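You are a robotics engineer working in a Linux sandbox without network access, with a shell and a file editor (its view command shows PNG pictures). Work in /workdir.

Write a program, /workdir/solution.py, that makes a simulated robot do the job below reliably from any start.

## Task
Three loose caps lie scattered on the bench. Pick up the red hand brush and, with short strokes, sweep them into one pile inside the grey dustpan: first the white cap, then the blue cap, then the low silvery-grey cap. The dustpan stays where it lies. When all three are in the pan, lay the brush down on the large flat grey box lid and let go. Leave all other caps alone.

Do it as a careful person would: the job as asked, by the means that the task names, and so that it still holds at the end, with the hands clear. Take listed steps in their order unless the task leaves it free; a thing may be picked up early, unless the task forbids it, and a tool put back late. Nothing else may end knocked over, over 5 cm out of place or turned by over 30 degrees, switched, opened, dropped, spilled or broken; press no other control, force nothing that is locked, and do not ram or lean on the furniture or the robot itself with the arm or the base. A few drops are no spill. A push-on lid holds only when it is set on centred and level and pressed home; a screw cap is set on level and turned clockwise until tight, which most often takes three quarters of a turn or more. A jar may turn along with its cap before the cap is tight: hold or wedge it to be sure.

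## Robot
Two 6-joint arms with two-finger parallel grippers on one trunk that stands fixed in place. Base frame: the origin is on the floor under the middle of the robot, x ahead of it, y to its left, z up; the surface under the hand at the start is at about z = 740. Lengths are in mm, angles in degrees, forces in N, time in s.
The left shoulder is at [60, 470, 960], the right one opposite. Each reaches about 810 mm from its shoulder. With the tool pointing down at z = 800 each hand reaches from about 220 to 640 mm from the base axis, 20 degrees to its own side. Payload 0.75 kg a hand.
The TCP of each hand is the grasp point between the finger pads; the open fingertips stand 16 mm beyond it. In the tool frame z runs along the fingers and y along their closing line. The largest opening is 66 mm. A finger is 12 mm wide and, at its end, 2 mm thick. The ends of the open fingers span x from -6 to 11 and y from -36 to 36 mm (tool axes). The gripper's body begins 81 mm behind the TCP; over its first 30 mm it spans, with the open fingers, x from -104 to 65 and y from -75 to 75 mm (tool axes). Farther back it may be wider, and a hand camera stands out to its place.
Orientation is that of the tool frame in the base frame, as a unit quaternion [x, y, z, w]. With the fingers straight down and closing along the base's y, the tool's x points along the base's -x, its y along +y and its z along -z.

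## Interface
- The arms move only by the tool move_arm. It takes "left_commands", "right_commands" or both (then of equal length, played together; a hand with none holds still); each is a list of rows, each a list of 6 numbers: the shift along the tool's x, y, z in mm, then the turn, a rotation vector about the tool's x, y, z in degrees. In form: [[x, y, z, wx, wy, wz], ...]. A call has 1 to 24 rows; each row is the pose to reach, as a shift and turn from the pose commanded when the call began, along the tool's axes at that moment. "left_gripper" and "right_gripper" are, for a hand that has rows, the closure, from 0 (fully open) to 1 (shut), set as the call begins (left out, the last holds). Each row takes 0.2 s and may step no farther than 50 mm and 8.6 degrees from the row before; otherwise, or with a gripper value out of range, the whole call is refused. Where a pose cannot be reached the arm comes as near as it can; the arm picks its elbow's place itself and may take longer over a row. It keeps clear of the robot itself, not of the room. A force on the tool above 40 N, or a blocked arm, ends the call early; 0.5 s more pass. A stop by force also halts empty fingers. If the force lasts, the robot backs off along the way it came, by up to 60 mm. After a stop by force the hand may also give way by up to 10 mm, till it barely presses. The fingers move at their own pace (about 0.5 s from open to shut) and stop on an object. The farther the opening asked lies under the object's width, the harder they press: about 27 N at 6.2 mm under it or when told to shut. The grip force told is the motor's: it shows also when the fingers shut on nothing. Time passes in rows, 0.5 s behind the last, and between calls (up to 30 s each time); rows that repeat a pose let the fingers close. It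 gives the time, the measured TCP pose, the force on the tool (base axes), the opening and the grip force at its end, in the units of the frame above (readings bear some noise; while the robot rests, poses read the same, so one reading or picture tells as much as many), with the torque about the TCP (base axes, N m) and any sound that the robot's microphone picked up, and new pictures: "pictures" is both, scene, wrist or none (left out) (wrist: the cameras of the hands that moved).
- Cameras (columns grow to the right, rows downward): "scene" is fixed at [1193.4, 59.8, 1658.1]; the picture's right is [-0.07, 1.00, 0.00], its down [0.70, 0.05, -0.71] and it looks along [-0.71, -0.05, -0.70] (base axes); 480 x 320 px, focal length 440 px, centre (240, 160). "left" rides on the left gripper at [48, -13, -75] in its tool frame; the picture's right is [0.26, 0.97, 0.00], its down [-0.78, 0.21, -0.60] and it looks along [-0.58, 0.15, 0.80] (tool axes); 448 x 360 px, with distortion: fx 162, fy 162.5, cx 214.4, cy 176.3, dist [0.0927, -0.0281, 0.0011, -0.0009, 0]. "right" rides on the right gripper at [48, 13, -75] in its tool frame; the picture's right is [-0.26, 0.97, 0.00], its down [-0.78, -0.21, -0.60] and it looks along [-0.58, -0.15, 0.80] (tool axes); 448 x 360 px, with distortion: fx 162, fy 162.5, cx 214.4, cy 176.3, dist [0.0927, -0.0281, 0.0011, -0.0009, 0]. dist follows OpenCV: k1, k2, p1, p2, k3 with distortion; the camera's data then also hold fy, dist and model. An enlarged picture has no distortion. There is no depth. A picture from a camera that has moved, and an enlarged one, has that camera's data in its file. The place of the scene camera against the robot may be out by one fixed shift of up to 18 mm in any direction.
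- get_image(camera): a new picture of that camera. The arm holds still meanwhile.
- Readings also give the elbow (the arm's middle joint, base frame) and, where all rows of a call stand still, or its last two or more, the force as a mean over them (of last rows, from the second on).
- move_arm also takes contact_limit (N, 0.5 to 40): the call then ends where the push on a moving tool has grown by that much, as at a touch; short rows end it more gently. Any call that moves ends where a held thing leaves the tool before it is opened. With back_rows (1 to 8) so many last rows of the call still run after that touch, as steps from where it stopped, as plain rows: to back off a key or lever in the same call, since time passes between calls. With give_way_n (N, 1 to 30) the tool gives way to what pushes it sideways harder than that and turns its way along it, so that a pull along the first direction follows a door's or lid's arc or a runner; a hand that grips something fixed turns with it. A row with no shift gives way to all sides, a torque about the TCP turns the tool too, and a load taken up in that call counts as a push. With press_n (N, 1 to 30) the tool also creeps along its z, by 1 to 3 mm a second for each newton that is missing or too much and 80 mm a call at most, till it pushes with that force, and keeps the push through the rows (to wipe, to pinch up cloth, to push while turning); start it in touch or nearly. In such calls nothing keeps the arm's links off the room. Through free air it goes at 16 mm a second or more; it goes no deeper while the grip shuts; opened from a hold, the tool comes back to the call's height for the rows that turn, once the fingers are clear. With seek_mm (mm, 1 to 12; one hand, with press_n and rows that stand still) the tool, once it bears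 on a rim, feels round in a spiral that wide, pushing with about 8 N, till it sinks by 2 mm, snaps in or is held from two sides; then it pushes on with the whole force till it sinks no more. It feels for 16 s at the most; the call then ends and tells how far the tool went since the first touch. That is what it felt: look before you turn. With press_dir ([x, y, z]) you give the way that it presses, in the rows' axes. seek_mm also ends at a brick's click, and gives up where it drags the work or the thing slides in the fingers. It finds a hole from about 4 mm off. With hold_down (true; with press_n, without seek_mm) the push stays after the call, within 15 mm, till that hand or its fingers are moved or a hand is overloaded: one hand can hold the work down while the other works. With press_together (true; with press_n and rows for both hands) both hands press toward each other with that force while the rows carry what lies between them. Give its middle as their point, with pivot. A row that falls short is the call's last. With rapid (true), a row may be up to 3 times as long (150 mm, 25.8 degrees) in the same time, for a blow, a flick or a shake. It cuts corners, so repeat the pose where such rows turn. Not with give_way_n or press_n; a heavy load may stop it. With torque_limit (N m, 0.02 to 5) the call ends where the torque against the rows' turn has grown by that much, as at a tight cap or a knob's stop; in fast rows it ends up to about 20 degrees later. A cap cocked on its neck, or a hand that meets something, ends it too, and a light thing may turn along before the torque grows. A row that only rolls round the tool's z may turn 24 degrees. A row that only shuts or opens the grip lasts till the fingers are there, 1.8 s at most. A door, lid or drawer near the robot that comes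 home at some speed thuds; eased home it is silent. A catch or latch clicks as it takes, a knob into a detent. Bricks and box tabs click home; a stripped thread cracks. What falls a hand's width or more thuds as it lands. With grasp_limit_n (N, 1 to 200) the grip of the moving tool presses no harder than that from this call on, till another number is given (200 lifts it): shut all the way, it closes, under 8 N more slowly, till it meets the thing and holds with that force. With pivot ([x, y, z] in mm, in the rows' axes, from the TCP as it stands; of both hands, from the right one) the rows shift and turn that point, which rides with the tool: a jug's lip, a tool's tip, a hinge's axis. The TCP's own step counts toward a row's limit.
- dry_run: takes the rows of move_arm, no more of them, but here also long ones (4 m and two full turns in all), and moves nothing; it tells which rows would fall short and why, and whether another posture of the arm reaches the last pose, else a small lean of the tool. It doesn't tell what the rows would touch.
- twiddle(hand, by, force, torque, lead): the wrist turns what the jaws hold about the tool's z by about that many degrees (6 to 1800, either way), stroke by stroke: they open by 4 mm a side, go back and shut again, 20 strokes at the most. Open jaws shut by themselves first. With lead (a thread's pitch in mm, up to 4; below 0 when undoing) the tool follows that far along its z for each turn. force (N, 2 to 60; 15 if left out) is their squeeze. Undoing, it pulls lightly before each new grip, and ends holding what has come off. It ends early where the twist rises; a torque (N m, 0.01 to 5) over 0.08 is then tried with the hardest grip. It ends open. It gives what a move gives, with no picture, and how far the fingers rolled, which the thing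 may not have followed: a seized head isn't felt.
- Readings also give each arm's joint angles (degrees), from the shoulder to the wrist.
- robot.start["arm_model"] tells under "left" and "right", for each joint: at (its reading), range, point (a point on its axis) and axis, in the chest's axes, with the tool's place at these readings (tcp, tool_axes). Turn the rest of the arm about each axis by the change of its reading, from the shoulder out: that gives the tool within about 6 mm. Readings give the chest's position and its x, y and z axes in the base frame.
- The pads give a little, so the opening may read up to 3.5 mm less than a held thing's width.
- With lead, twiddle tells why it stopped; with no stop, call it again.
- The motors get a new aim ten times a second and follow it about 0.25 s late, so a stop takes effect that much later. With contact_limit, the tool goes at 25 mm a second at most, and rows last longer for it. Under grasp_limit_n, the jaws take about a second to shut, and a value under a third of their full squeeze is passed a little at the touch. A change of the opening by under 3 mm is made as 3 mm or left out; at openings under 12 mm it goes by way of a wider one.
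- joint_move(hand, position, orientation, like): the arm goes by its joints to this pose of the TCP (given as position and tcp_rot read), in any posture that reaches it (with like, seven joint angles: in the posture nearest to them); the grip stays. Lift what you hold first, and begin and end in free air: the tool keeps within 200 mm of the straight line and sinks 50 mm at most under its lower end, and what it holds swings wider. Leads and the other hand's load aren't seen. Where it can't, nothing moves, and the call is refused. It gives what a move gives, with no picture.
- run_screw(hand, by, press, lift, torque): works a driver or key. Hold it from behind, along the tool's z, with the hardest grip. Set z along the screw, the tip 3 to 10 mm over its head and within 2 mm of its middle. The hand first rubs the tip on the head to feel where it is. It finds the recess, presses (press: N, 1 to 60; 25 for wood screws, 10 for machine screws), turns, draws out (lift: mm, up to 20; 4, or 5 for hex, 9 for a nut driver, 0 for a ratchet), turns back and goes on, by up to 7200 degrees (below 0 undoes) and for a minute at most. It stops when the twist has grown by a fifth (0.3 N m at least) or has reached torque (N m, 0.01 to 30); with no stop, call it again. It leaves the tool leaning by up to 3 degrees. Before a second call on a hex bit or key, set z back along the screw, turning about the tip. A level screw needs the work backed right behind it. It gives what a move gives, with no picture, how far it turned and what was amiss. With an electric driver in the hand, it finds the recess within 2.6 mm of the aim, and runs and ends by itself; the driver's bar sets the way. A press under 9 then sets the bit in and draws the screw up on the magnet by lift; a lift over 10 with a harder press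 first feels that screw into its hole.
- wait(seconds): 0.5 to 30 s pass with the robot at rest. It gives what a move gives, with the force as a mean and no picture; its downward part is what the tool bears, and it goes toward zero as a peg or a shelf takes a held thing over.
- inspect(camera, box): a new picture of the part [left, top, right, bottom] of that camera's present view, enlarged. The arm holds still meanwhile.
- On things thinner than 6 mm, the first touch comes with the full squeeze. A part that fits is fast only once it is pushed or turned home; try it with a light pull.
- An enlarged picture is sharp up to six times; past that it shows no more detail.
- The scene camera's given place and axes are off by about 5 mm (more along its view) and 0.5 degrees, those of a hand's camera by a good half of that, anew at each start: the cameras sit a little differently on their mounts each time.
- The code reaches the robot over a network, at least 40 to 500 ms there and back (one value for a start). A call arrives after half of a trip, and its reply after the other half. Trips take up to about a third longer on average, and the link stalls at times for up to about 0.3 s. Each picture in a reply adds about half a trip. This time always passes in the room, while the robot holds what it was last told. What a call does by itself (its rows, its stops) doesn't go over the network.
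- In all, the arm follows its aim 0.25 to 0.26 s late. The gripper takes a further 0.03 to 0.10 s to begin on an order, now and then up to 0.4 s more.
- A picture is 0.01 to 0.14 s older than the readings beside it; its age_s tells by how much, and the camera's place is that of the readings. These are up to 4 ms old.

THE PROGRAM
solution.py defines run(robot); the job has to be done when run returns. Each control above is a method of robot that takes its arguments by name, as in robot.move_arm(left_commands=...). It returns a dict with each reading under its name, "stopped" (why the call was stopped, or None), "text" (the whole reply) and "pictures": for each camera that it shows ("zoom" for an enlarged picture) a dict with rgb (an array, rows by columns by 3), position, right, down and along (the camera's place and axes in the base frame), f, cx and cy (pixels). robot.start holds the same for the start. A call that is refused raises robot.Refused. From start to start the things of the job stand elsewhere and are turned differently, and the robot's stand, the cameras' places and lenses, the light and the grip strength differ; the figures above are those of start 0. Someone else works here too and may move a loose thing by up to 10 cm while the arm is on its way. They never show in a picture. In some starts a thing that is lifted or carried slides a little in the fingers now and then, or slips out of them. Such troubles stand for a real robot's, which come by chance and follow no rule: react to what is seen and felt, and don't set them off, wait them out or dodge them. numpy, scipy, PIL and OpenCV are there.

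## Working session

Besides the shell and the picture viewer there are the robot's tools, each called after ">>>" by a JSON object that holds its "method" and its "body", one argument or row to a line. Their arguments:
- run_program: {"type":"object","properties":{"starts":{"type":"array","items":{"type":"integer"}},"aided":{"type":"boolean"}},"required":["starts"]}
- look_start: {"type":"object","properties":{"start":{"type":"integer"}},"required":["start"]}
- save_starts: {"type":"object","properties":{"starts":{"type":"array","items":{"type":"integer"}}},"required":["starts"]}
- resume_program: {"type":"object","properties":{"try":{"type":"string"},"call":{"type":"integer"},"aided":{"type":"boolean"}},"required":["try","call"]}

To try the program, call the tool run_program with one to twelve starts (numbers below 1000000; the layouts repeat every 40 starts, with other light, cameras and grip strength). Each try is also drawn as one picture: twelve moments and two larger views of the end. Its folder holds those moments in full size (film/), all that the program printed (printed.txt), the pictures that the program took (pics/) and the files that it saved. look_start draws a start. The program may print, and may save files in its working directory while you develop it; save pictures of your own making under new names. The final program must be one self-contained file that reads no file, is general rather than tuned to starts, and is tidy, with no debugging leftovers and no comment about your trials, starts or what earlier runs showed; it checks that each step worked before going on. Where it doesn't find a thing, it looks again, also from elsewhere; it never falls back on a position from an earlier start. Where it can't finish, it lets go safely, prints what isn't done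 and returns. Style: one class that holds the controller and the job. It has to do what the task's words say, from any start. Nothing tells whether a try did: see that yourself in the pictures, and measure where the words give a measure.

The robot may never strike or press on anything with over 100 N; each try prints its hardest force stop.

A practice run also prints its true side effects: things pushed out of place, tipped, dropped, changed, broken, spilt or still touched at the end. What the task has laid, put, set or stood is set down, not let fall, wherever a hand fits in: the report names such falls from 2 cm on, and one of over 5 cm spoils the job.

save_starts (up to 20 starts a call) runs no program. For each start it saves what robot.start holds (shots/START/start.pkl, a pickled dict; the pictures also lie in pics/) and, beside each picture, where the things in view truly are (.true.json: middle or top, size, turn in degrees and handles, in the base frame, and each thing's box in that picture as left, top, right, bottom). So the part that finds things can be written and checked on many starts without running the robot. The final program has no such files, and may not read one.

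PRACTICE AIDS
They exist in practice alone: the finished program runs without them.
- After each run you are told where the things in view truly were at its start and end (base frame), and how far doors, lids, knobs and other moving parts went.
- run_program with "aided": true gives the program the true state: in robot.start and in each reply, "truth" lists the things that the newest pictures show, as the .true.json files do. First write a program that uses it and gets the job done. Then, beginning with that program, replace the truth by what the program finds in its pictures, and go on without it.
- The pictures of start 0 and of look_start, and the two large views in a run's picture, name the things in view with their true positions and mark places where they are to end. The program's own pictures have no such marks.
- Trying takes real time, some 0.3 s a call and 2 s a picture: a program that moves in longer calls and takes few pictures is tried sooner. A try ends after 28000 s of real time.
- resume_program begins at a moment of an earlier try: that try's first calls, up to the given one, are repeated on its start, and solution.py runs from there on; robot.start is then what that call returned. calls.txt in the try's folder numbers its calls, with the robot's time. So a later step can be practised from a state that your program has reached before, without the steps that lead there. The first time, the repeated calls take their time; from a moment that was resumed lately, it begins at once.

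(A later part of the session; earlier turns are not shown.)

>>> {"method": "run_program", "body": {
  "starts": [152,140,128],
  "aided": true
}}

```text
start 152: the program ran to its end; ended at 444 s after 167 calls; force stops 0; side effects: none; picture: runs/044_start152/film.png
truly, at the start (base frame, mm): hand brush middle [350.0, -178.0, 770.0], turned -116.0 degrees; ribbed cap middle [575.0, -25.0, 753.0], turned -38.0 degrees; dustpan middle [442.0, 395.0, 772.0], turned -16.0 degrees; ribbed cap middle [359.0, 72.0, 753.0], turned -126.0 degrees; short-shot cap middle [229.0, 154.0, 748.0], turned -159.0 degrees; packing box lid middle [540.0, -240.0, 749.0], turned -90.0 degrees
truly, at the end (base frame, mm): hand brush middle [434.0, 63.0, 758.0], turned -74.0 degrees; ribbed cap middle [575.0, -25.0, 753.0], turned -38.0 degrees; dustpan middle [442.0, 399.0, 772.0], turned -17.0 degrees; ribbed cap middle [342.0, -26.0, 753.0], turned -128.0 degrees; short-shot cap middle [229.0, 154.0, 748.0], turned -159.0 degrees; packing box lid middle [545.0, -277.0, 749.0], turned -89.0 degrees; marker pen middle [440.0, -600.0, 749.0], turned -70.0 degrees; sponge middle [540.0, -590.0, 756.0]
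truly, parts that move: mould release spray button slides from 0 (shut) to 3 (open) mm: -0 at the start, -0 to -0 on the way, -0 at the end; mould cleaner spray button slides from 0 (shut) to 3 (open) mm: -0 at the start, -0 to -0 on the way, -0 at the end
turn_over b[ 349 -180   69] y-116 p3 r-179 -> b[ 343 -170    1] y90 p-6 r-2
turn_over b[475 181  18] y-16 p0 r90 -> b[430 110  18] y-105 p0 r-90
turn_over b[430 110  18] y-105 p0 r-90 -> b[571 228  18] y-3 p-0 r90
turn_over b[571 228  18] y-3 p-0 r90 -> b[390  59  18] y-73 p0 r-90
turn_over b[390  59  18] y-73 p0 r-90 -> b[610 188  18] y-18 p-0 r90
turn_over b[610 188  18] y-18 p-0 r90 -> b[391  51  18] y-72 p0 r-90
turn_over b[391  51  18] y-72 p0 r-90 -> b[618 185  18] y-19 p-0 r90
turn_over b[618 185  18] y-19 p-0 r90 -> b[396  53  18] y-75 p-0 r-90
['  File "solution.py", line 1348, in stand_brush', '    raise RuntimeError("the brush doesn\'t stay on its bristles")', "RuntimeError: the brush doesn't stay on its bristles"]

start 140: the program ran to its end; ended at 186 s after 60 calls; force stops 0; side effects: hand brush on the floor; hand brush was dropped, not set down; picture: runs/044_start140/film.png
truly, at the start (base frame, mm): hand brush middle [267.0, -291.0, 779.0], turned 79.0 degrees; ribbed cap middle [559.0, 12.0, 753.0], turned -63.0 degrees; dustpan middle [484.0, 256.0, 772.0], turned -82.0 degrees; ribbed cap middle [361.0, 12.0, 753.0], turned -98.0 degrees; short-shot cap middle [276.0, 103.0, 748.0], turned -24.0 degrees; packing box lid middle [504.0, -228.0, 749.0], turned 103.0 degrees
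truly, at the end (base frame, mm): hand brush middle [693.0, 739.0, 18.0], turned 80.0 degrees; ribbed cap middle [559.0, 12.0, 753.0], turned -63.0 degrees; dustpan middle [484.0, 256.0, 772.0], turned -82.0 degrees; ribbed cap middle [361.0, 12.0, 753.0], turned -98.0 degrees; short-shot cap middle [276.0, 103.0, 748.0], turned -24.0 degrees; packing box lid middle [504.0, -228.0, 749.0], turned 103.0 degrees; marker pen middle [440.0, -650.0, 749.0], turned -70.0 degrees; sponge middle [540.0, -640.0, 756.0]; mould release spray button middle [785.0, -565.0, 929.0], slid to -0.0 (shut 0.0, open 3.0); rust guard spray button middle [780.0, -665.0, 929.0], slid to -0.0 (shut 0.0, open 3.0); brass mould brush middle [648.0, -634.0, 749.0], turned -95.0 degrees
truly, parts that move: mould cleaner spray button slides from 0 (shut) to 3 (open) mm: -0 at the start, -0 to -0 on the way, -0 at the end; mould release spray button slides from 0 (shut) to 3 (open) mm: -0 at the start, -0 to -0 on the way, -0 at the end; emergency stop button slides from 0 (shut) to 6 (open) mm: 0 at the start, 0 to 0 on the way, 0 at the end; mould open key slides from 0 (shut) to 2 (open) mm: -0 at the start, -0 to -0 on the way, -0 at the end; rust guard spray button slides from 0 (shut) to 3 (open) mm: -0 at the start, -0 to -0 on the way, -0 at the end
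['  File "solution.py", line 911, in survey', '    raise RuntimeError("not found: " + ", ".join(missing))', 'RuntimeError: not found: brush']

start 128: the program ran to its end; ended at 206 s after 79 calls; force stops 1, the hardest at 40 N; side effects: none; picture: runs/044_start128/film.png
truly, at the start (base frame, mm): hand brush middle [288.0, -254.0, 779.0], turned -80.0 degrees; ribbed cap middle [618.0, 60.0, 753.0], turned -141.0 degrees; dustpan middle [520.0, 330.0, 772.0], turned -120.0 degrees; ribbed cap middle [354.0, 56.0, 753.0], turned -39.0 degrees; short-shot cap middle [249.0, 148.0, 748.0], turned -145.0 degrees; packing box lid middle [537.0, -287.0, 749.0], turned -89.0 degrees
truly, at the end (base frame, mm): hand brush middle [433.0, 118.0, 769.0], turned -20.0 degrees; ribbed cap middle [561.0, 63.0, 762.0], turned -169.0 degrees; dustpan middle [520.0, 330.0, 772.0], turned -120.0 degrees; ribbed cap middle [354.0, 56.0, 753.0], turned -39.0 degrees; short-shot cap middle [244.0, 210.0, 748.0], turned -145.0 degrees; packing box lid middle [537.0, -287.0, 749.0], turned -89.0 degrees; marker pen middle [440.0, -600.0, 749.0], turned -70.0 degrees; sponge middle [540.0, -590.0, 756.0]
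truly, parts that move: mould release spray button slides from 0 (shut) to 3 (open) mm: -0 at the start, -0 to -0 on the way, -0 at the end; mould cleaner spray button slides from 0 (shut) to 3 (open) mm: -0 at the start, -0 to -0 on the way, -0 at the end
turn_over b[416 -61  18] y11 p-0 r-90 -> b[447 155  29] y-20 p-7 r89
turn_over b[447 155  29] y-20 p-7 r89 -> trying again: the grip missed the brush
turn_over b[447 155  29] y-20 p-7 r89 -> trying again: the grip missed the brush
trying again: stopped in row 2 (left hand): the force on the tool passed its limit a
['  File "solution.py", line 1509, in persist', '    raise RuntimeError("too many tries")', 'RuntimeError: too many tries']
```

```bash
cd /workdir && cat src/a_head.py src/b_move.py
```

```text
"""Sweep three caps into a dustpan with a hand brush, then lay the brush on the box lid.

The hand cameras keep a map of the bench in a Kalman filter, which also learns by how much the
joints differ from their readings. The left hand sweeps: after every stroke it looks at the cap
and plans the rest of the way anew. The right hand fetches the brush and lays it on the lid.

Lengths are in mm, angles in radians, poses are 4 x 4 matrices in the base frame. The brush's
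frame has its origin on the bristle tips under its middle and x toward its head. The pan's frame
has its origin in the middle of the lip's edge and x into the pan.
"""
from itertools import permutations, product
from types import SimpleNamespace as Record

import cv2
import numpy as np
from scipy.spatial.transform import Rotation

DEG = np.pi / 180
ALL_ROUND = np.arange(0, 360, 4) * DEG

# The arms.
SIDE = {"left": 1.0, "right": -1.0}
UPPER_ARM, UPPER_BEND, FOREARM, HAND = np.hypot(59.55, 300), np.arctan2(59.55, 300), 300.0, 199.7
REACH, EASY_REACH, LEAST_RADIUS = 596.0, 520.0, 215.0  # of the wrist, from the shoulder
JOINT_LOW = np.array([-170, -100, 8, -100, 12, -162]) * DEG
JOINT_HIGH = np.array([170, 66, 170, 100, 122, 162]) * DEG
FRICTION = np.array([0.17, 0.58, 0.5, 0.2, 0.22, 0.24]) * DEG  # dead band of each joint
FRICTION_BY_LOAD = np.array([0, 0.075, 0, 0.05, 0.1, 0]) * DEG  # its growth for each N m
SAG = np.array([0, 0.165, 0.09, 0.6, 0.4, 0]) * DEG  # give that the readings show, for each N m
FLEX = np.array([0, -0.03, 0.05, 0.1, 0.7, 0]) * DEG  # give that they don't show
STALL_LOAD, MOST_LOAD = 12.35, 11.9  # N m: under which a shoulder can't rise, and the most it is given
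PLATFORM_X, PLATFORM_TOP = 175.0, 833.0  # front and top of the robot's own platform

# The things.
BENCH, BENCH_DEPTH = 740.0, 715.0
CAPS = {"white": 26.0, "blue": 26.0, "grey": 17.0}  # heights, in the order of sweeping
CAP_RADIUS = 29.0
PAN_DEPTH, PAN_HALF, PAN_LIP, PAN_LENGTH = 219.0, 122.5, 46.0, 343.0
LID_HALF, LID_HEIGHT = np.array([159.0, 119.0]), 18.0
HANDLE_HEIGHT, HANDLE_RADIUS, TUFT_TIP = 63.0, 11.0, 136.0
BRUSH_WEIGHT, BRUSH_MIDDLE = 2.8, (30, 0, 50)  # N, and where it acts
# The ways in which the brush can rest (on its bristles, either side, its back): height, pitch, roll.
RESTS = [(0, 0, 0), (18, 0, 90 * DEG), (18, 0, -90 * DEG), (69, 3.4 * DEG, np.pi)]

# The work.
TRANSIT = 848.0  # the lowest point of a travelling hand or brush stays above this
GRIP_ALONG, GRIP_HEIGHT, GRIP_TILT = -42.0, 61.0, 40 * DEG  # the handle's end then rests under the camera
SINK = 4 * DEG  # the brush's tip is commanded this much too low; it floats on the bench
MOST_SLIDE = 6.5  # once the brush has slid this far in the fingers, it is set down and taken anew
RUN_UP, LONGEST = 20.0, 120.0  # of a stroke
LIP_GAP, FLICK_FROM, FLICK_TO = 15.0, -50.0, 16.0  # measured from where the cap meets the lip
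OVER_LIP = -22.0  # a cap whose middle is deeper than this has mounted the lip
# Ways to hold the brush to a cap: side of the cap, place along the brush, pitch, roll.
HOLDS = np.array([(side, along, pitch * DEG, roll * DEG) for side in (1, -1) for roll in (0, 14, -14, 28, -28)
                  for along, pitch in ((25, 3), (60, 3), (92, 3), (116, 3), (116, 14), (120, 25))])
CELL, LEVELS = 2.5, np.array([0, 18, 26, 34, 42, 50, 58, 66])  # of the map of free room
CORNER, CELLS = np.array([-200.0, -1000.0]), (600, 840)

# The filter's state: six numbers for each entry.
SLOT = {name: slice(6 * i, 6 * i + 6) for i, name in enumerate(
    ["left", "right", "left camera", "right camera", "wobble", "bench", "pan", "lid", "brush", *CAPS])}
JOINT_SPREAD = np.array([1.0, 0.45, 0.45, 2.3, 1.4, 2.0]) * DEG
MOUNT_SPREAD = np.array([2.2, 2.2, 3.5, 0.25 * DEG, 0.25 * DEG, 0.25 * DEG])
WOBBLE_SPREAD = np.array([0.15, 0.08, 0.08, 0.25, 0.2, 0.1]) * DEG


def rot_x(a):
    c, s = np.cos(a), np.sin(a)
    return np.array([[1, 0, 0], [0, c, -s], [0, s, c]])


def rot_y(a):
    c, s = np.cos(a), np.sin(a)
    return np.array([[c, 0, s], [0, 1, 0], [-s, 0, c]])


def rot_z(a):
    c, s = np.cos(a), np.sin(a)
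    return np.array([[c, -s, 0], [s, c, 0], [0, 0, 1]])


def frame(position, axes=np.eye(3)):
    pose = np.eye(4)
    pose[:3, :3], pose[:3, 3] = axes, position
    return pose


def place(state):
    """The pose for x, y, z, yaw, pitch, roll."""
    return frame(state[:3], rot_z(state[3]) @ rot_y(state[4]) @ rot_x(state[5]))


def tool(position, heading, tilt, roll=0.0):
    """A tool pose with the fingers pointing down, and forward along the heading by tilt."""
    return frame(position, rot_z(heading) @ rot_x(roll) @ rot_y(np.pi - tilt))


def shifted(pose, by):
    return frame(pose[:3, 3] + by, pose[:3, :3])


def raised(pose, by):
    return shifted(pose, [0, 0, by])


def tipped(pose, angle):
    return pose @ frame([0, 0, 0], rot_y(angle))


def apply(pose, points):
    return np.asarray(points, float) @ pose[:3, :3].T + pose[:3, 3]


def local(pose, points):
    return (np.asarray(points, float) - pose[:3, 3]) @ pose[:3, :3]


def way(angle):
    return np.array([np.cos(angle), np.sin(angle), 0.0])


def wrap(angle):
    return (angle + np.pi) % (2 * np.pi) - np.pi


def norm(vectors):
    return np.linalg.norm(vectors, axis=-1)


def turn_between(a, b):
    return Rotation.from_matrix(a[:3, :3].T @ b[:3, :3]).as_rotvec()


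def grid(low, high, step, z):
    x, y = np.meshgrid(np.arange(low[0], high[0], step), np.arange(low[1], high[1], step), indexing="ij")
    return np.stack([x, y, np.full_like(x, z)], -1).astype(float)


def shoulder(hand):
    return np.array([60, 470 * SIDE[hand], 960])


def wrist(hand, pose):
    """The place of the wrist as seen from the shoulder."""
    return pose[:3, 3] - HAND * pose[:3, 2] - shoulder(hand)


def links(hand, q):
    """The axes of turret, forearm, wrist and tool, and the places of elbow and wrist."""
    mirror = -SIDE[hand]
    turret = rot_z(mirror * q[0])
    fore = turret @ rot_y(q[1] + q[2])
    rolled = fore @ rot_z(mirror * q[3])
    elbow = turret @ rot_y(q[1] + UPPER_BEND)[:, 2] * UPPER_ARM
    return turret, fore, rolled, rolled @ rot_y(q[4]) @ rot_z(mirror * q[5]), elbow, elbow + FOREARM * fore[:, 2]


def forward(hand, q):
    *_, axes, _, centre = links(hand, q)
    return frame(shoulder(hand) + centre + HAND * axes[:, 2], axes)


def inverse(hand, pose):
    """The joint angles for a pose; beyond reach, those of the stretched arm."""
    mirror, w = -SIDE[hand], wrist(hand, pose)
    azimuth = np.arctan2(w[1], w[0])
    cosine = np.clip((w @ w - UPPER_ARM ** 2 - FOREARM ** 2) / (2 * UPPER_ARM * FOREARM), -1, 1)
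    bend = np.arccos(cosine)
    lean = np.arctan2(norm(w[:2]), w[2]) - np.arctan2(FOREARM * np.sin(bend), UPPER_ARM + FOREARM * cosine)
    rest = (rot_z(azimuth) @ rot_y(lean + bend)).T @ pose[:3, :3]
    return np.array([mirror * azimuth, lean - UPPER_BEND, bend + UPPER_BEND,
                     mirror * np.arctan2(rest[1, 2], rest[0, 2]), np.arccos(np.clip(rest[2, 2], -1, 1)),
                     mirror * np.arctan2(rest[2, 1], -rest[2, 0])])


def gravity(hand, q):
    """The torque of the arm's weight about each joint, in N m."""
    turret, fore, rolled, axes, elbow, centre = links(hand, q)
    masses = np.array([0.8, 0.8, 0.9])
    places = np.array([0.6 * elbow, elbow + 150 * fore[:, 2], centre + axes @ [-15, 0, 85]])
    joints = [(turret[:, 2], 0, 0), (turret[:, 1], 0, 0), (turret[:, 1], elbow, 1),
              (-SIDE[hand] * fore[:, 2], elbow, 2), (rolled[:, 1], centre, 2), (-SIDE[hand] * axes[:, 2], centre, 2)]
    levers = [(axis, masses[first:] @ (places[first:] - pivot)) for axis, pivot, first in joints]
    return 9.81e-3 * np.array([axis[1] * lever[0] - axis[0] * lever[1] for axis, lever in levers])


def shoulder_load(hand, pose, grip, x=0.0, y=0.0):
    """The torque, in N m, with which the shoulder bears arm and brush when the pose is shifted by x and y."""
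    wx, wy, wz = wrist(hand, pose).tolist()
    radius = np.maximum(np.hypot(x + wx, y + wy), 1)
    elbow = UPPER_ARM * np.cos(np.arccos(np.minimum(np.hypot(radius, wz) / 605.8, 1)) + np.arctan2(wz, radius))
    weight, moment = 12.75, 8.83 * pose[:3, :3] @ [-15, 0, 85]
    if grip is not None:
        weight, moment = weight + BRUSH_WEIGHT, moment + BRUSH_WEIGHT * pose[:3, :3] @ (local(grip, BRUSH_MIDDLE) + [0, 0, HAND])
    return (8.63 * elbow + weight * radius + (float(moment[0]) * (x + wx) + float(moment[1]) * (y + wy)) / radius) / 1000


def platform_gap(point):
    """How far a point 55 mm behind the fingers is from where the robot's platform stops the hand."""
    return point[0] - PLATFORM_X - np.sqrt(np.maximum(0, 68 ** 2 - np.maximum(0, point[2] - PLATFORM_TOP) ** 2))


def reachable(hand, pose, grip=None):
    """Whether the hand can go to a pose and back, with the brush if a grip is given."""
    w, q = wrist(hand, pose), inverse(hand, pose)
    return bool(norm(w) <= REACH and norm(w[:2]) >= LEAST_RADIUS and (q > JOINT_LOW).all() and (q < JOINT_HIGH).all()
                and platform_gap(pose[:3, 3] - 55 * pose[:3, 2]) > 0 and shoulder_load(hand, pose, grip) < MOST_LOAD)


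def with_wrist(hand, pose, reach, z):
    """The pose, shifted so that the wrist is this far from the shoulder and this high above it."""
    w = wrist(hand, pose)
    return shifted(pose, [*(w[:2] * (np.sqrt(reach ** 2 - z ** 2) / norm(w[:2]) - 1)), z - w[2]])


def lifted(hand, pose, by):
    """The pose, raised; by a stretched arm on an arc about the shoulder, the elbow opening a little."""
    w = wrist(hand, pose)
    reach = min(norm(w + [0, 0, by]), 570) if norm(w) < EASY_REACH else min(norm(w) + by / 30, REACH + 5)
    return with_wrist(hand, pose, reach, w[2] + by)


def draw_in(hand, start, goal):
    """Poses by which a stretched arm first raises its shoulder and only then bends its elbow.

    If it did both at once, the joints' friction would read as a force great enough to stop it.
    """
    last, path = inverse(hand, goal), [start]
    while inverse(hand, path[-1])[1] > last[1] - 0.5 * DEG and len(path) < 13:
        path.append(lifted(hand, start, 32 * len(path)))
    corner = inverse(hand, path[-1])
    count = int(np.ceil(norm(path[-1][:3, 3] - goal[:3, 3]) / 38))
    return path[1:] + [forward(hand, q) for q in np.linspace(corner, last, count + 1)[1:]]


def straight(start, end, mm, degrees, least=1):
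    """Poses along the straight line, without its start, in steps of at most mm and degrees."""
    shift, turn = end[:3, 3] - start[:3, 3], turn_between(start, end)
    count = int(np.ceil(max(1, least, norm(shift) / mm, norm(turn) / DEG / degrees)))
    return [frame(start[:3, 3] + t * shift, start[:3, :3] @ Rotation.from_rotvec(t * turn).as_matrix())
            for t in np.arange(1, count + 1) / count]


def swing(hand, start, end):
    """Poses along an arc round the shoulder, on which the hand never turns through its stop."""
    def split(pose):
        w = wrist(hand, pose)
        azimuth, heading = np.arctan2(w[1], w[0]), np.arctan2(-pose[0, 1], pose[1, 1])
        return np.array([norm(w[:2]), azimuth, w[2], wrap(heading - azimuth)]), rot_z(-heading) @ pose[:3, :3]

    def at(t):
        radius, azimuth, z, heading = a + t * (b - a)
        axes = rot_z(azimuth + heading) @ lean_a @ Rotation.from_rotvec(t * turn).as_matrix()
        return frame(shoulder(hand) + radius * way(azimuth) + [0, 0, z] + HAND * axes[:, 2], axes)

    (a, lean_a), (b, lean_b) = split(start), split(end)
    turn = turn_between(lean_a, lean_b)
    coarse = [at(t) for t in np.linspace(0, 1, 7)]
    pace = max(max(norm(q[:3, 3] - p[:3, 3]) / 42, norm(turn_between(p, q)) / DEG / 7.3)
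               for p, q in zip(coarse, coarse[1:]))
    count = max(1, int(np.ceil(6 * pace)))
    return [at(t) for t in np.arange(1, count + 1) / count]


def handle_grip():
    """The tool's pose in the brush's frame when the left hand holds the handle."""
    return tool([GRIP_ALONG, 0, GRIP_HEIGHT], 0, GRIP_TILT)


def pinch(along, z, facing, tilt, roll=0.0):
    """The tool's pose when its fingertips hold the handle here; facing -1 puts the camera on the head's side."""
    axes = rot_x(roll) @ tool([0, 0, 0], np.pi * (facing < 0), facing * tilt)[:3, :3]
    return frame([along, 0, z] - 7 * axes[:, 2], axes)


def eased(hand, grip):
    """The grip as the fingers shut or open: the left hand tips forward, to keep its camera off the handle."""
    return tipped(grip, 7 * DEG * (hand == "left"))


def body_points(grip, opening):
    """Upright discs (x, y, lowest z, radius), in the brush's frame, that cover the brush and the hand."""
    brush = [(x, 0, z, r) for x in (-8, 20, 48, 75, 100, 124) for z, r in ((0, 16), (50, 19))]
    brush += [(x, 0, 52, 12) for x in (-45, -75, -105, -132)]
    hand = [(0, opening / 2 + 8, 16, 8), (58, 25, -72, 14), (30, 72, -81, 10)]
    return np.array(brush + [(*apply(grip, (x, side * y, z)), r) for x, y, z, r in hand for side in (1, -1)])


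def brush_at_cap(direction, hold, height):
    """The brush's pose as it pushes a cap of this height that lies on the bench at x = y = 0."""
    side, along, pitch, roll = hold
    heading = direction - side * np.pi / 2
    behind = CAP_RADIUS + 12 + height * np.tan(max(0, -roll))
    tip = (TUFT_TIP - along) * way(heading) - behind * way(direction) + [0, 0, BENCH + 12 * abs(np.sin(roll))]
    return frame(tip, rot_z(heading) @ rot_x(side * roll) @ rot_y(pitch)) @ frame([-TUFT_TIP, 0, 0])


def cell_offsets(vectors):
    return np.rint(vectors[..., :2] / CELL).astype(int) @ [CELLS[1], 1]


def cells_at(points):
    return cell_offsets(np.clip(points[..., :2] - CORNER, 0, CELL * (np.array(CELLS) - 1)))


def level_at(z):
    """The index of the map of free room that holds for a point at this height, with a margin."""
    return np.maximum(np.searchsorted(LEVELS, z - BENCH - 5, "right") - 1, 0)


def crowding(room):
    """The price of passing something this close."""
    return np.where(room < 2, np.inf, 2.5 * (np.maximum(0, 26 - room) / 18) ** 2)


def free_mask(hand, holding, shape, middle):
    """The part of a hand camera's picture that its own fingers and the brush don't hide."""
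    if holding:
        corners = [(-240, -5), (5, -5), (-42, 95), (-42, 122), (-240, 130)]
    else:
        corners = [(-240, -5), (240, -5), (240, 212), (55, 143), (40, 160), (55, 260), (-85, 260), (-45, 140),
                   (-45, 113), (-240, 113)]
    polygon = np.array([(middle + SIDE[hand] * column, row) for column, row in corners], np.int32)
    mask = cv2.fillPoly(np.zeros(shape, np.uint8), [polygon], 1)
    mask[:2], mask[:, :2], mask[:, -2:] = 0, 0, 0
    return mask


def project(lens, camera, points):
    """The pixels of points; far outside the picture for those behind or beside the camera."""
    seen = local(camera, points)
    x, y = np.moveaxis(seen[..., :2] / np.maximum(seen[..., 2:], 1e-3), -1, 0)
    k1, k2, p1, p2, k3 = lens.dist
    r2 = np.minimum(x * x + y * y, 3.2)
    gain = 1 + r2 * (k1 + r2 * (k2 + r2 * k3))
    x, y = np.clip(x, -3, 3), np.clip(y, -3, 3)
    bent = [x * gain + 2 * p1 * x * y + p2 * (r2 + 2 * x * x), y * gain + p1 * (r2 + 2 * y * y) + 2 * p2 * x * y]
    return np.stack(bent, -1) * lens.focal + lens.centre


def sample(image, pixels):
    """The picture's values at an array of pixels, rows by columns by 2."""
    return cv2.remap(image, pixels.astype(np.float32), None, cv2.INTER_LINEAR, borderMode=cv2.BORDER_REPLICATE)


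def grazed(vertices, direction, eye):
    """The two vertices on the outline of a convex prism, each with its outward direction."""
    side = np.cross(direction, vertices.mean(0) - eye)
    side /= norm(side)
    bearing = ((vertices - eye) @ side) / ((vertices - eye) @ np.cross(side, direction))
    return (vertices[bearing.argmax()], side), (vertices[bearing.argmin()], -side)


def brush_edges(eye):
    angles = np.arange(0, 360, 20) * DEG
    round_ = HANDLE_RADIUS * np.column_stack([0 * angles, np.cos(angles), np.sin(angles)]) + [0, 0, HANDLE_HEIGHT]
    block = np.array(list(product([0], [-17.5, 17.5], [52, 64])))
    axis, edges, bare = np.array([1.0, 0, 0]), [], eye[2] > 52 - 0.8 * abs(eye[1])
    for section, first, last, count in ((round_, -125, -40, 10), (block, -15, 100, 12)):
        edges += [(p + first * axis, p + last * axis, out, count) for p, out in grazed(section, axis, eye)
                  if eye[2] > 20 or section is round_ or (p[1] * eye[1] > 1500 and out[2] > 0)]
    butt = np.array([(-142, 0, HANDLE_HEIGHT), *(round_ - 132 * axis)])
    for end, sign in ((butt, -1), (block * [1, 0.7, 1] + 141 * axis, 1))[:1 + bare]:
        across = np.cross(axis, end.mean(0) - eye)
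        across /= norm(across)
        p, out = max(grazed(end, across, eye), key=lambda found: sign * found[1][0])
        p = p - across * ((p - end.mean(0)) @ across)
        edges.append((p - 3 * across, p + 3 * across, out, 5))
    return edges


def pan_edges(eye):
    edges = [((0, -116, 0.5), (0, 116, 0.5), (1, 0, 0), 24), ((PAN_LIP, -108, 5), (PAN_LIP, 108, 5), (-1, 0, 0), 22)]
    if eye[0] < 170:
        edges.append(((216, -100, 3), (216, 100, 3), (1, 0, 0), 10))
    if eye[0] > 270:
        edges.append(((219, -112, 0), (219, 112, 0), (-1, 0, 0), 10))
    for side in (1, -1):
        edges.append(((4, 121 * side, 2), (30, 121 * side, 4), (0, -side, 0), 6))
        if eye[1] * side < 60:
            edges.append(((70, 120 * side, 3), (190, 120 * side, 3), (0, side, 0), 6))
        if eye[1] * side > 180:
            edges.append(((70, 122 * side, 0), (210, 122 * side, 0), (0, -side, 0), 6))
    return edges


def lid_edges(_eye):
    edges = []
    for axis, side in product((0, 1), (1, -1)):
        out, along = side * np.eye(3)[axis], np.eye(3)[1 - axis] * (LID_HALF[1 - axis] - 20)
        middle = out * (LID_HALF[axis] - 1) + [0, 0, LID_HEIGHT - 1]
        edges.append((middle - along, middle + along, out, 14))
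    return edges


def bench_edges(_eye):
    return [((15, 0, 0), (650, 0, 0), (0, 1, 0), 36), ((0, -15, 0), (0, -1000, 0), (-1, 0, 0), 44)]


# For an eye at a place in the thing's frame: its edges as start, end, way to the darker (for the
# brush: less red) side and number of samples. The bench's origin is its near left corner.
EDGES = {"brush": brush_edges, "pan": pan_edges, "lid": lid_edges, "bench": bench_edges}


def edge_samples(name, eye):
    """Points on a thing's edges, with the edge's direction and the way to its darker side at each."""
    edges = EDGES[name](eye)
    counts = [edge[3] for edge in edges]
    along = np.array([np.subtract(end, start) for start, end, _, _ in edges], float)
    return (np.concatenate([np.linspace(start, end, count) for start, end, _, count in edges]),
            np.repeat(along / norm(along)[:, None], counts, 0), np.repeat([edge[2] for edge in edges], counts, 0))


def ring_response(image, free, step):
    """How well the edges of a plan view agree with a cap's circle round each place, up to 1."""
    image = cv2.GaussianBlur(image, (0, 0), 0.6)
    gx, gy = np.gradient(image, axis=0), np.gradient(image, axis=1)
    xx, yy, xy = (gx * gx).mean(-1), (gy * gy).mean(-1), (gx * gy).mean(-1)
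    weight = free / (xx + yy + 0.012 ** 2)
    offsets = grid((-36, -36), (37, 37), step, 0)
    ring = np.exp(-0.5 * ((norm(offsets) - CAP_RADIUS + 0.5) / 2) ** 2)
    ring, twice = ring / ring.sum(), 2 * np.arctan2(offsets[..., 1], offsets[..., 0])
    return sum(cv2.filter2D((part * weight).astype(np.float32), -1, ring * wave, borderType=cv2.BORDER_CONSTANT)
               for part, wave in ((xx - yy, np.cos(twice)), (2 * xy, np.sin(twice))))


def peaks(score, least, apart, most):
    """The indices of the best local maxima above least."""
    found = np.argwhere((score >= cv2.dilate(score, np.ones((2 * apart + 1,) * 2))) & (score > least))
    return sorted(map(tuple, found), key=lambda index: -score[index])[:most]


class Sweeper:
    """The controller and the job. InterruptedError ends a step that went wrong, RuntimeError the job."""

    def __init__(self, robot):
        self.robot, self.reply = robot, robot.start
        self.state = np.zeros(6 * len(SLOT))
        self.cov = np.zeros((len(self.state),) * 2)
        self.found, self.lens = set(), {}
        self.sent, self.bias = {}, {}  # the pose last commanded, and what each joint has fallen short of it
        for hand in SIDE:
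            self.reset(hand, 0, JOINT_SPREAD)
            self.reset(hand + " camera", 0, MOUNT_SPREAD)
            self.rebase(hand)
        self.reset("wobble", 0, WOBBLE_SPREAD)
        self.holder, self.grip = None, None  # the hand with the brush, and its pose in the brush's frame
        self.drops, self.slide = [], 0.0  # how low each picture showed the held brush, and how far it slid
        self.pan_age, self.route = 0, None
        self.swept, self.laid = [], False

    # ---------------------------------------------------------------- moving

    def reading(self, hand):
        return frame(self.reply[hand + "_position"], Rotation.from_quat(self.reply[hand + "_tcp_rot"]).as_matrix())

    def opening(self, hand):
        return self.reply[hand + "_gripper_width"]

    def pose(self, hand):
        """Where the tool truly is."""
        q = inverse(hand, self.reading(hand))
        return forward(hand, q + self.state[SLOT[hand]] + FLEX * gravity(hand, q))

    def rebase(self, hand):
        """At the start and after a stop, the command is the pose that holds the arm where it is."""
        q = inverse(hand, self.reading(hand))
        self.sent[hand], self.bias[hand] = forward(hand, q - 0.75 * SAG * gravity(hand, q)), np.zeros(6)

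    def play(self, paths, pictures=False, **options):
        """Command these poses, one to a row."""
        count = max(map(len, paths.values()))
        paths = {hand: path + path[-1:] * (count - len(path)) for hand, path in paths.items()}
        for first in range(0, count, 24):
            call = dict(options)
            for hand, path in paths.items():
                start, part = self.sent[hand], path[first:first + 24]
                call[hand + "_commands"] = [[*local(start, pose[:3, 3]).tolist(),
                                             *(turn_between(start, pose) / DEG).tolist()] for pose in part]
            if pictures and first + 24 >= count:
                call["pictures"] = "wrist"
            self.reply = self.robot.move_arm(**call)
            stopped = self.reply["stopped"]
            for hand, path in paths.items():
                self.sent[hand] = path[first:first + 24][-1]
                if stopped:
                    self.rebase(hand)
            if self.holder and self.opening(self.holder) < 8:
                self.note_fall()
                raise InterruptedError("the brush left the hand")
            if stopped:
                raise InterruptedError(stopped)

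    def move(self, paths, touching=False, **options):
        """Take the tools through these true poses, leading each joint by its sag and friction."""
        mm, degrees = (149, 25) if options.get("rapid") else (49, 8.5)
        rows, ends = {}, {}
        for hand, path in paths.items():
            q, bias = inverse(hand, self.reading(hand)), self.bias[hand]
            load = gravity(hand, q)
            band = FRICTION + FRICTION_BY_LOAD * abs(load)
            pull = np.clip((inverse(hand, self.sent[hand]) + SAG * load + bias - q) / band, -1, 1)
            rows[hand] = [self.sent[hand]]
            for pose in path:
                aim = np.clip(inverse(hand, pose), JOINT_LOW - 2 * DEG, JOINT_HIGH + 2 * DEG)
                load = gravity(hand, aim)
                aim -= self.state[SLOT[hand]] + FLEX * load
                pull = np.clip(pull + (aim - q) / (0.08 * DEG), -1, 1)
                if len(rows[hand]) == 1:
                    tensed = forward(hand, q - SAG * gravity(hand, q) - bias + 0.9 * pull * band)
                    rows[hand] += straight(rows[hand][-1], tensed, mm, degrees)
                led = aim - SAG * load - bias + pull * (FRICTION + FRICTION_BY_LOAD * abs(load))
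                spare = STALL_LOAD - shoulder_load(hand, pose, self.grip if self.holder == hand else None)
                slowed = 1 if options.get("rapid") else (q[1] - aim[1]) / DEG / max(0.8, 2.6 * spare)
                rows[hand] += straight(rows[hand][-1], forward(hand, led), mm, degrees, slowed)
                q = aim
            ends[hand] = q, abs(pull) > 0.99
        self.play({hand: poses[1:] for hand, poses in rows.items()}, **options)
        for hand, (aim, sliding) in ends.items():
            miss = inverse(hand, self.reading(hand)) - aim
            if not touching and abs(miss).max() < 2.5 * DEG:
                self.bias[hand] = np.clip(self.bias[hand] + 0.5 * sliding * np.clip(miss, -0.01, 0.01), -0.02, 0.02)

    def relax(self, hand):
        """Take the strain out of the arm, so that it stays where it is when the fingers let go."""
        q = inverse(hand, self.reading(hand))
        self.play({hand: straight(self.sent[hand], forward(hand, q - SAG * gravity(hand, q)), 12, 3)})

    def set_grip(self, hand, opening, force=200):
        self.play({hand: [self.sent[hand]] * 3}, grasp_limit_n=force, **{hand + "_gripper": float(1 - opening / 66)})

    def aloft(self, hand, pose):
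        """The pose, raised so far that hand and brush pass over everything on the bench."""
        points = np.array([(0, 36, 16), (0, -36, 16), (65, 0, -70), (30, 75, -81), (30, -75, -81)], float)
        if self.holder == hand:
            points = np.vstack([points, local(self.grip, body_points(self.grip, 0)[:, :3])])
        return lifted(hand, pose, max(0, TRANSIT - apply(pose, points)[:, 2].min()))

    def descent(self, hand, pose):
        """Poses from high over a pose down to it, the last steps short."""
        top = self.aloft(hand, pose)[2, 3] - pose[2, 3]
        return [lifted(hand, pose, z) for z in (130, 100, 70, 44, 24, 10) if z < top] + [pose]

    def flight(self, hand, target):
        """Poses that lead straight up, and then over to high above the target."""
        start, end = self.pose(hand), self.aloft(hand, target)
        top = self.aloft(hand, start)
        rise, near, far = top[2, 3] - start[2, 3], wrist(hand, end), wrist(hand, top)
        if norm(wrist(hand, start)) > EASY_REACH and norm(near) < norm(far) + 3:
            top = with_wrist(hand, top, max(norm(near) - 3, EASY_REACH), max(near[2], far[2]))
            lift = draw_in(hand, start, top)
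        elif rise > 15:
            lift = [lifted(hand, start, by) for by in np.linspace(0, rise, int(rise / 36) + 2)[1:]] + [top]
        else:
            lift = []
        return lift + [self.aloft(hand, pose) for pose in swing(hand, top, end)]

    def fly(self, hand, target, **options):
        """Fly to high above the target, once the other hand is out of the way."""
        self.rest("left" if hand == "right" else "right")
        self.move({hand: self.flight(hand, target)}, **options)

    def rest(self, hand):
        target = tool([330, 540 * SIDE[hand], 1100], 20 * DEG * SIDE[hand], 0)
        if norm(self.pose(hand)[:3, 3] - target[:3, 3]) > 60:
            self.move({hand: self.flight(hand, target)})
```

```bash
cd /workdir && cat src/f_job.py
```

```text
    # ---------------------------------------------------------------- handling the brush

    def note_fall(self):
        """The brush is no longer in the hand; the map keeps only a rough idea of where it went."""
        self.note_brush(self.pose(self.holder) @ np.linalg.inv(self.grip), BENCH)
        self.found.discard("brush")

    def note_brush(self, pose, z):
        self.guess("brush", [*pose[:2, 3], z, np.arctan2(pose[1, 0], pose[0, 0]), 0, 0])
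        self.holder = None

    def footprint(self):
        """The level frame on the bench or lid under the brush's handle, with x toward its head."""
        *_, z, yaw, _, roll = self.state[SLOT["brush"]]
        z -= min(RESTS, key=lambda rest: abs(rest[2] - roll))[0]
        return frame([*apply(self.pose_of("brush"), (0, 0, HANDLE_HEIGHT))[:2], BENCH if z < BENCH + 9 else z], rot_z(yaw))

    def clasp(self, hand, grip, width, opening=66, force=200):
        """Shut the fingers on the brush where it is about this wide, from this pose over its footprint."""
        if self.opening(hand) < 60:
            self.set_grip(hand, 66)
        in_place = self.check_brush(hand)
        self.found.discard("brush")
        if not in_place:
            raise InterruptedError("the brush isn't where it was")
        target = self.footprint() @ grip
        self.fly(hand, target, **{hand + "_gripper": 1 - opening / 66})
        self.move({hand: self.descent(hand, target)})
        self.set_grip(hand, 0, force)
        if abs(self.opening(hand) - width) > 7:
            self.set_grip(hand, 66)
            raise InterruptedError("the grip missed the brush")
        return target

    def take(self, hand, grip):
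        """Pick the standing brush up: with the left hand by its handle, with the right by its head."""
        target = self.clasp(hand, raised(eased(hand, grip), 3), 21 if hand == "left" else 35)
        if self.opening(hand) < 20.6:  # the handle lies behind the pads, where it can roll
            self.set_grip(hand, 40)
            self.move({hand: [raised(target, 7)]})
            self.set_grip(hand, 0)
        self.holder, self.grip, self.drops, self.slide = hand, grip, [], 0.0
        self.loosen(hand, 2 * WOBBLE_SPREAD)
        self.move({hand: self.flight(hand, target)}, pictures=True)
        self.note_slide(self.view_of(hand))

    def touch_down(self, hand, target):
        """Lower the brush step by step till the hand stays behind: the bench bears it, however far it has slid."""
        lags = []
        for height in range(26, -25, -5):
            pose = lifted(hand, target, height)
            self.move({hand: [pose] if lags else self.descent(hand, pose)}, touching=True)
            lags.append(self.pose(hand)[2, 3] - pose[2, 3])
            if lags[-1] - min(lags[0], 0) > (4.5 if lags[-1] > lags[-2:][0] + 3 else 9):
                return

    def put(self, pose):
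        """Stand the brush on its bristles in this pose, and let go."""
        hand, target = self.holder, pose @ eased(self.holder, self.grip)
        self.fly(hand, target)
        self.touch_down(hand, target)
        self.let_go(pose)

    def let_go(self, pose, opening=66):
        """Open the fingers on the brush, which stands in this pose, and lift the hand off it."""
        hand = self.holder
        self.relax(hand)
        self.note_brush(pose, pose[2, 3])
        self.set_grip(hand, self.opening(hand) + 8)
        self.set_grip(hand, opening)
        self.move({hand: self.flight(hand, self.pose(hand))})
        self.found.add("brush")

    def head_grips(self):
        """The grips on the brush's head by which the right hand can take it now, the plainest first."""
        options = sorted(product((0, 15, -15, 30, -30), (30, 48, 12), (0, 10, -10), (0, 180)),
                         key=lambda o: abs(o[0] - 5) / 15 + abs(o[1] - 30) / 12 + abs(o[2]) / 4 + o[3] / 900)
        grips = [tool([along, 0, 52], turn * DEG, tilt * DEG, roll * DEG) for tilt, along, roll, turn in options]
        return grips

    def get_brush(self):
        """Bring the brush into the left hand, firmly seated."""
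        if self.holder == "left" and self.slide > MOST_SLIDE:
            spot = self.free_spot([("left", self.grip)], self.pose("left") @ np.linalg.inv(self.grip))
            if spot is not None:
                self.put(spot)
        for _ in range(4):
            if self.holder == "left":
                return
            if not self.holder:
                self.stand_brush()
                if self.can_take("left", handle_grip()):
                    self.take("left", handle_grip())
                    continue
            self.pass_over("right")
        raise InterruptedError("the brush didn't come into the left hand")

    def can_take(self, hand, grip, opening=66):
        brush, body = self.footprint(), body_points(grip, opening)[-6:]
        points = apply(brush, body[:, :3])
        room = self.terrain().room[level_at(points[:, 2]), cells_at(points)] - body[:, 3]
        return room.min() > 0 and all(reachable(hand, shifted(brush @ grip, 5 * way(a * DEG)), grip) for a in range(0, 360, 90))

    def stand_brush(self):
        """Make sure that the brush is on the map and stands on its bristles."""
        for _ in range(7):
            if not self.known("brush"):
                self.find_brush()
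            if not self.state[SLOT["brush"]][5]:
                return
            self.turn_over()
        raise RuntimeError("the brush doesn't stay on its bristles")

    def turn_over(self):
        """Lift the toppled brush by its handle, so that it hangs, and lay it down the other way round.

        From its back it comes onto its bristles. From its side it is rolled onto its back as it lands.
        """
        side = round(np.sin(self.state[SLOT["brush"]][5]))
        height, last_tilt, leans = (24, 15, (15, 0, -15)) if side else (HANDLE_HEIGHT + 4, 45, (0,))
        for along, lean, hand, tilt, facing in product((-112, -80), leans, SIDE, (0, 20, 35, 48, -20, -35), (1, -1)):
            grip = pinch(along, 18 if side else 13, facing, tilt * DEG, side * lean * DEG)
            if not self.can_take(hand, grip, 34):
                continue
            arc = [(rot_y(p) @ [along - TUFT_TIP, 0, height], t) for p, t in np.linspace((68, 45), (0, last_tilt), 16) * DEG]
            laying = [pinch(TUFT_TIP + x, z, -facing, t) for (x, _, z), t in arc]
            laying += [pinch(along, height, -facing, last_tilt * DEG, -side * a * DEG) for a in range(5, 56 - lean, 5) if side]
            grips = [laying[0], laying[15], laying[-1], handle_grip() if hand == "left" else self.head_grips()[0]]
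            spot = self.free_spot([(hand, pose) for pose in grips], self.footprint() @ frame([0, 0, 0], rot_z(np.pi)))
            if spot is not None:
                break
        else:
            raise RuntimeError("no hand reaches the toppled brush")
        start = self.clasp(hand, grip, 21, opening=44, force=10)
        self.holder, self.grip = hand, pinch(along, HANDLE_HEIGHT, -facing, 90 * DEG)
        upright = frame(start[:3, 3], (self.footprint() @ pinch(along, 0, facing, 0))[:3, :3])
        self.move({hand: self.flight(hand, with_wrist(hand, upright, min(norm(wrist(hand, start)), 480), 0))})
        self.set_grip(hand, 0)
        self.fly(hand, spot @ laying[0])
        self.move({hand: self.descent(hand, spot @ laying[0]) + [spot @ pose for pose in laying]}, touching=True)
        self.let_go(spot, 42 if side else 66)
        self.found.discard("brush")

    def pass_over(self, hand):
        """With this hand, stand the brush where the other hand can take it."""
        brush = self.pose(hand) @ np.linalg.inv(self.grip) if self.holder else self.pose_of("brush")
        if hand == "right":
            grips = [self.grip] if self.holder else [g for g in self.head_grips() if self.can_take(hand, g)][:6]
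        else:
            grips = [grip for grip in self.head_grips() if self.lid_spot(grip) is not None][:6]
        for grip in grips:
            spot = self.free_spot([("right", grip), ("left", handle_grip())], brush)
            if spot is not None:
                if not self.holder:
                    self.take(hand, grip if hand == "right" else handle_grip())
                self.put(spot)
                return
        raise RuntimeError("the hands can't pass the brush to each other")

    def lid_spot(self, grip):
        """The pose nearest the lid's middle in which the right hand can stand the brush by this grip."""
        lid, options = self.pose_of("lid"), []
        for x, y, heading in product(range(-60, 61, 15), range(-45, 46, 15), np.arange(0, 360, 15) * DEG):
            pose = frame([x, y, LID_HEIGHT], rot_z(heading))
            margin = (LID_HALF - abs(apply(pose, [(-142, 0, 0), (-25, 0, 0), (142, 0, 0)])[:, :2])).min(1)
            if margin[1:].min() > 8:
                options.append((np.hypot(x, y) + 0.6 * max(0, 20 - margin[0]), lid @ pose))
        for _, pose in sorted(options, key=lambda option: option[0]):
            if all(reachable("right", shifted(pose @ grip, 8 * way(a * DEG)), grip) for a in range(0, 360, 90)):
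                return pose
        return None

    def find_lid(self):
        views, tried = [], []
        for _ in range(3):
            corners = apply(self.pose_of("lid"), list(product(np.linspace(-159, 159, 4), (-119, 0, 119), [LID_HEIGHT + 3])))
            views.append(self.look("right", corners, tried=tried))
            if views[-1] is not None and views[-1].seen["lid"]:
                return
        self.found.discard("lid")
        self.survey()

    def lay_brush(self):
        """One step toward having the brush on the lid; sets laid once it is seen there."""
        if self.holder == "left":
            self.pass_over("left")
        elif self.holder == "right":
            self.put(self.lid_spot(self.grip))
        else:
            if not self.known("brush") or local(self.pose_of("lid"), self.spot_of("brush"))[2] > 9:
                if self.brush_on_lid():
                    self.laid = True
                    return
            self.stand_brush()
            self.find_lid()
            middle, best = self.spot_of("lid"), None
            for rank, grip in enumerate([g for g in self.head_grips() if self.can_take("right", g)][:10]):
                spot = self.lid_spot(grip)
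                price = np.inf if spot is None else 3 * rank + norm(spot[:2, 3] - middle[:2])
                if price < (best[0] if best else np.inf):
                    best = price, grip
            if best:
                self.take("right", best[1])
            else:
                self.pass_over("left")

    def brush_on_lid(self):
        self.find_brush()
        self.find_lid()
        points = local(self.pose_of("lid"), apply(self.pose_of("brush"), [(-25, 0, 57), (125, 0, 57)]))
        return bool((abs(points[:, :2]) < LID_HALF).all())

    # ---------------------------------------------------------------- sweeping

    def stroke_pose(self, name, stroke, at):
        """The tool's pose when a stroke has carried the cap this far."""
        cap = self.spot_of(name) * [1, 1, 0] + at * way(stroke.direction)
        brush = shifted(brush_at_cap(stroke.direction, stroke.hold, CAPS[name]), cap)
        floor = 3.0 * self.in_pan(apply(brush, (stroke.hold[1], 0, 0)), 10)
        return raised(tipped(brush @ handle_grip(), SINK), floor + np.clip(self.slide, 0, 8))

    def sweep_stroke(self, name, stroke):
        """One stroke. The lip catches a slow cap, so the cap is set before it and then flicked over."""
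        flick = stroke.mounts and stroke.gap < LIP_GAP + 10
        length = stroke.length
        if stroke.mounts:
            slant = np.cos(stroke.direction - self.state[SLOT["pan"]][3])
            length = stroke.gap + FLICK_TO / slant if flick else stroke.gap - LIP_GAP
        start = self.stroke_pose(name, stroke, -stroke.run_up)
        steps = np.linspace(-stroke.run_up, length, int(np.ceil((length + stroke.run_up) / 22)) + 1)
        push = [self.stroke_pose(name, stroke, at) for at in steps]
        back = self.stroke_pose(name, stroke, length - 10)
        expected = self.spot_of(name) + length * way(stroke.direction)
        self.fly("left", start)
        if flick:
            self.move({"left": self.descent("left", start)}, touching=True)
        self.guess(name, [*expected, 0, 0, 0])
        if flick:
            self.move({"left": push[-1:]}, touching=True, rapid=True)
        else:
            self.move({"left": self.descent("left", start) + push + [push[-1], raised(back, 4)]}, touching=True)

    def sweep_step(self, name):
        """Look at a cap and give it one stroke; it counts as swept once it is seen in the pile."""
        self.get_brush()
        self.find_cap(name)
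        if self.pan_age > 5:
            self.find_pan("left")
            self.find_cap(name)
        if self.slide > MOST_SLIDE:
            self.get_brush()
        stroke = self.next_stroke(name)
        if stroke:
            self.sweep_stroke(name, stroke)
        else:
            self.swept.append(name)

    # ---------------------------------------------------------------- the job

    def persist(self, step, done, tries):
        """Repeat a step till done; a step that was interrupted is taken up from the state it left."""
        mishaps = 0
        for _ in range(tries):
            try:
                step()
            except InterruptedError as mishap:
                print("trying again:", mishap)
                mishaps += 1
                if mishaps > 8:
                    break
            if done():
                return
        raise RuntimeError("too many tries")

    def withdraw(self):
        """Set down the brush if a hand still has it, and take both hands away."""
        if self.holder:
            spot = self.free_spot([(self.holder, self.grip)], self.pose(self.holder) @ np.linalg.inv(self.grip))
            if spot is not None:
                self.put(spot)
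        for hand in SIDE:
            self.rest(hand)

    def work(self):
        try:
            self.persist(self.survey, lambda: len(self.found) >= len(EDGES) + len(CAPS), 2)
            for name in CAPS:
                self.persist(lambda: self.sweep_step(name), lambda: name in self.swept, 45)
            self.persist(self.lay_brush, lambda: self.laid, 14)
        except (RuntimeError, self.robot.Refused) as trouble:
            undone = [f"the {name} cap isn't in the pan" for name in CAPS if name not in self.swept]
            print(f"stopping: {trouble}; not done:", ", ".join(undone + ["the brush isn't on the lid"]))
        try:
            self.withdraw()
        except (InterruptedError, self.robot.Refused) as trouble:
            print("the hands couldn't withdraw:", trouble)


def run(robot):
    Sweeper(robot).work()
```

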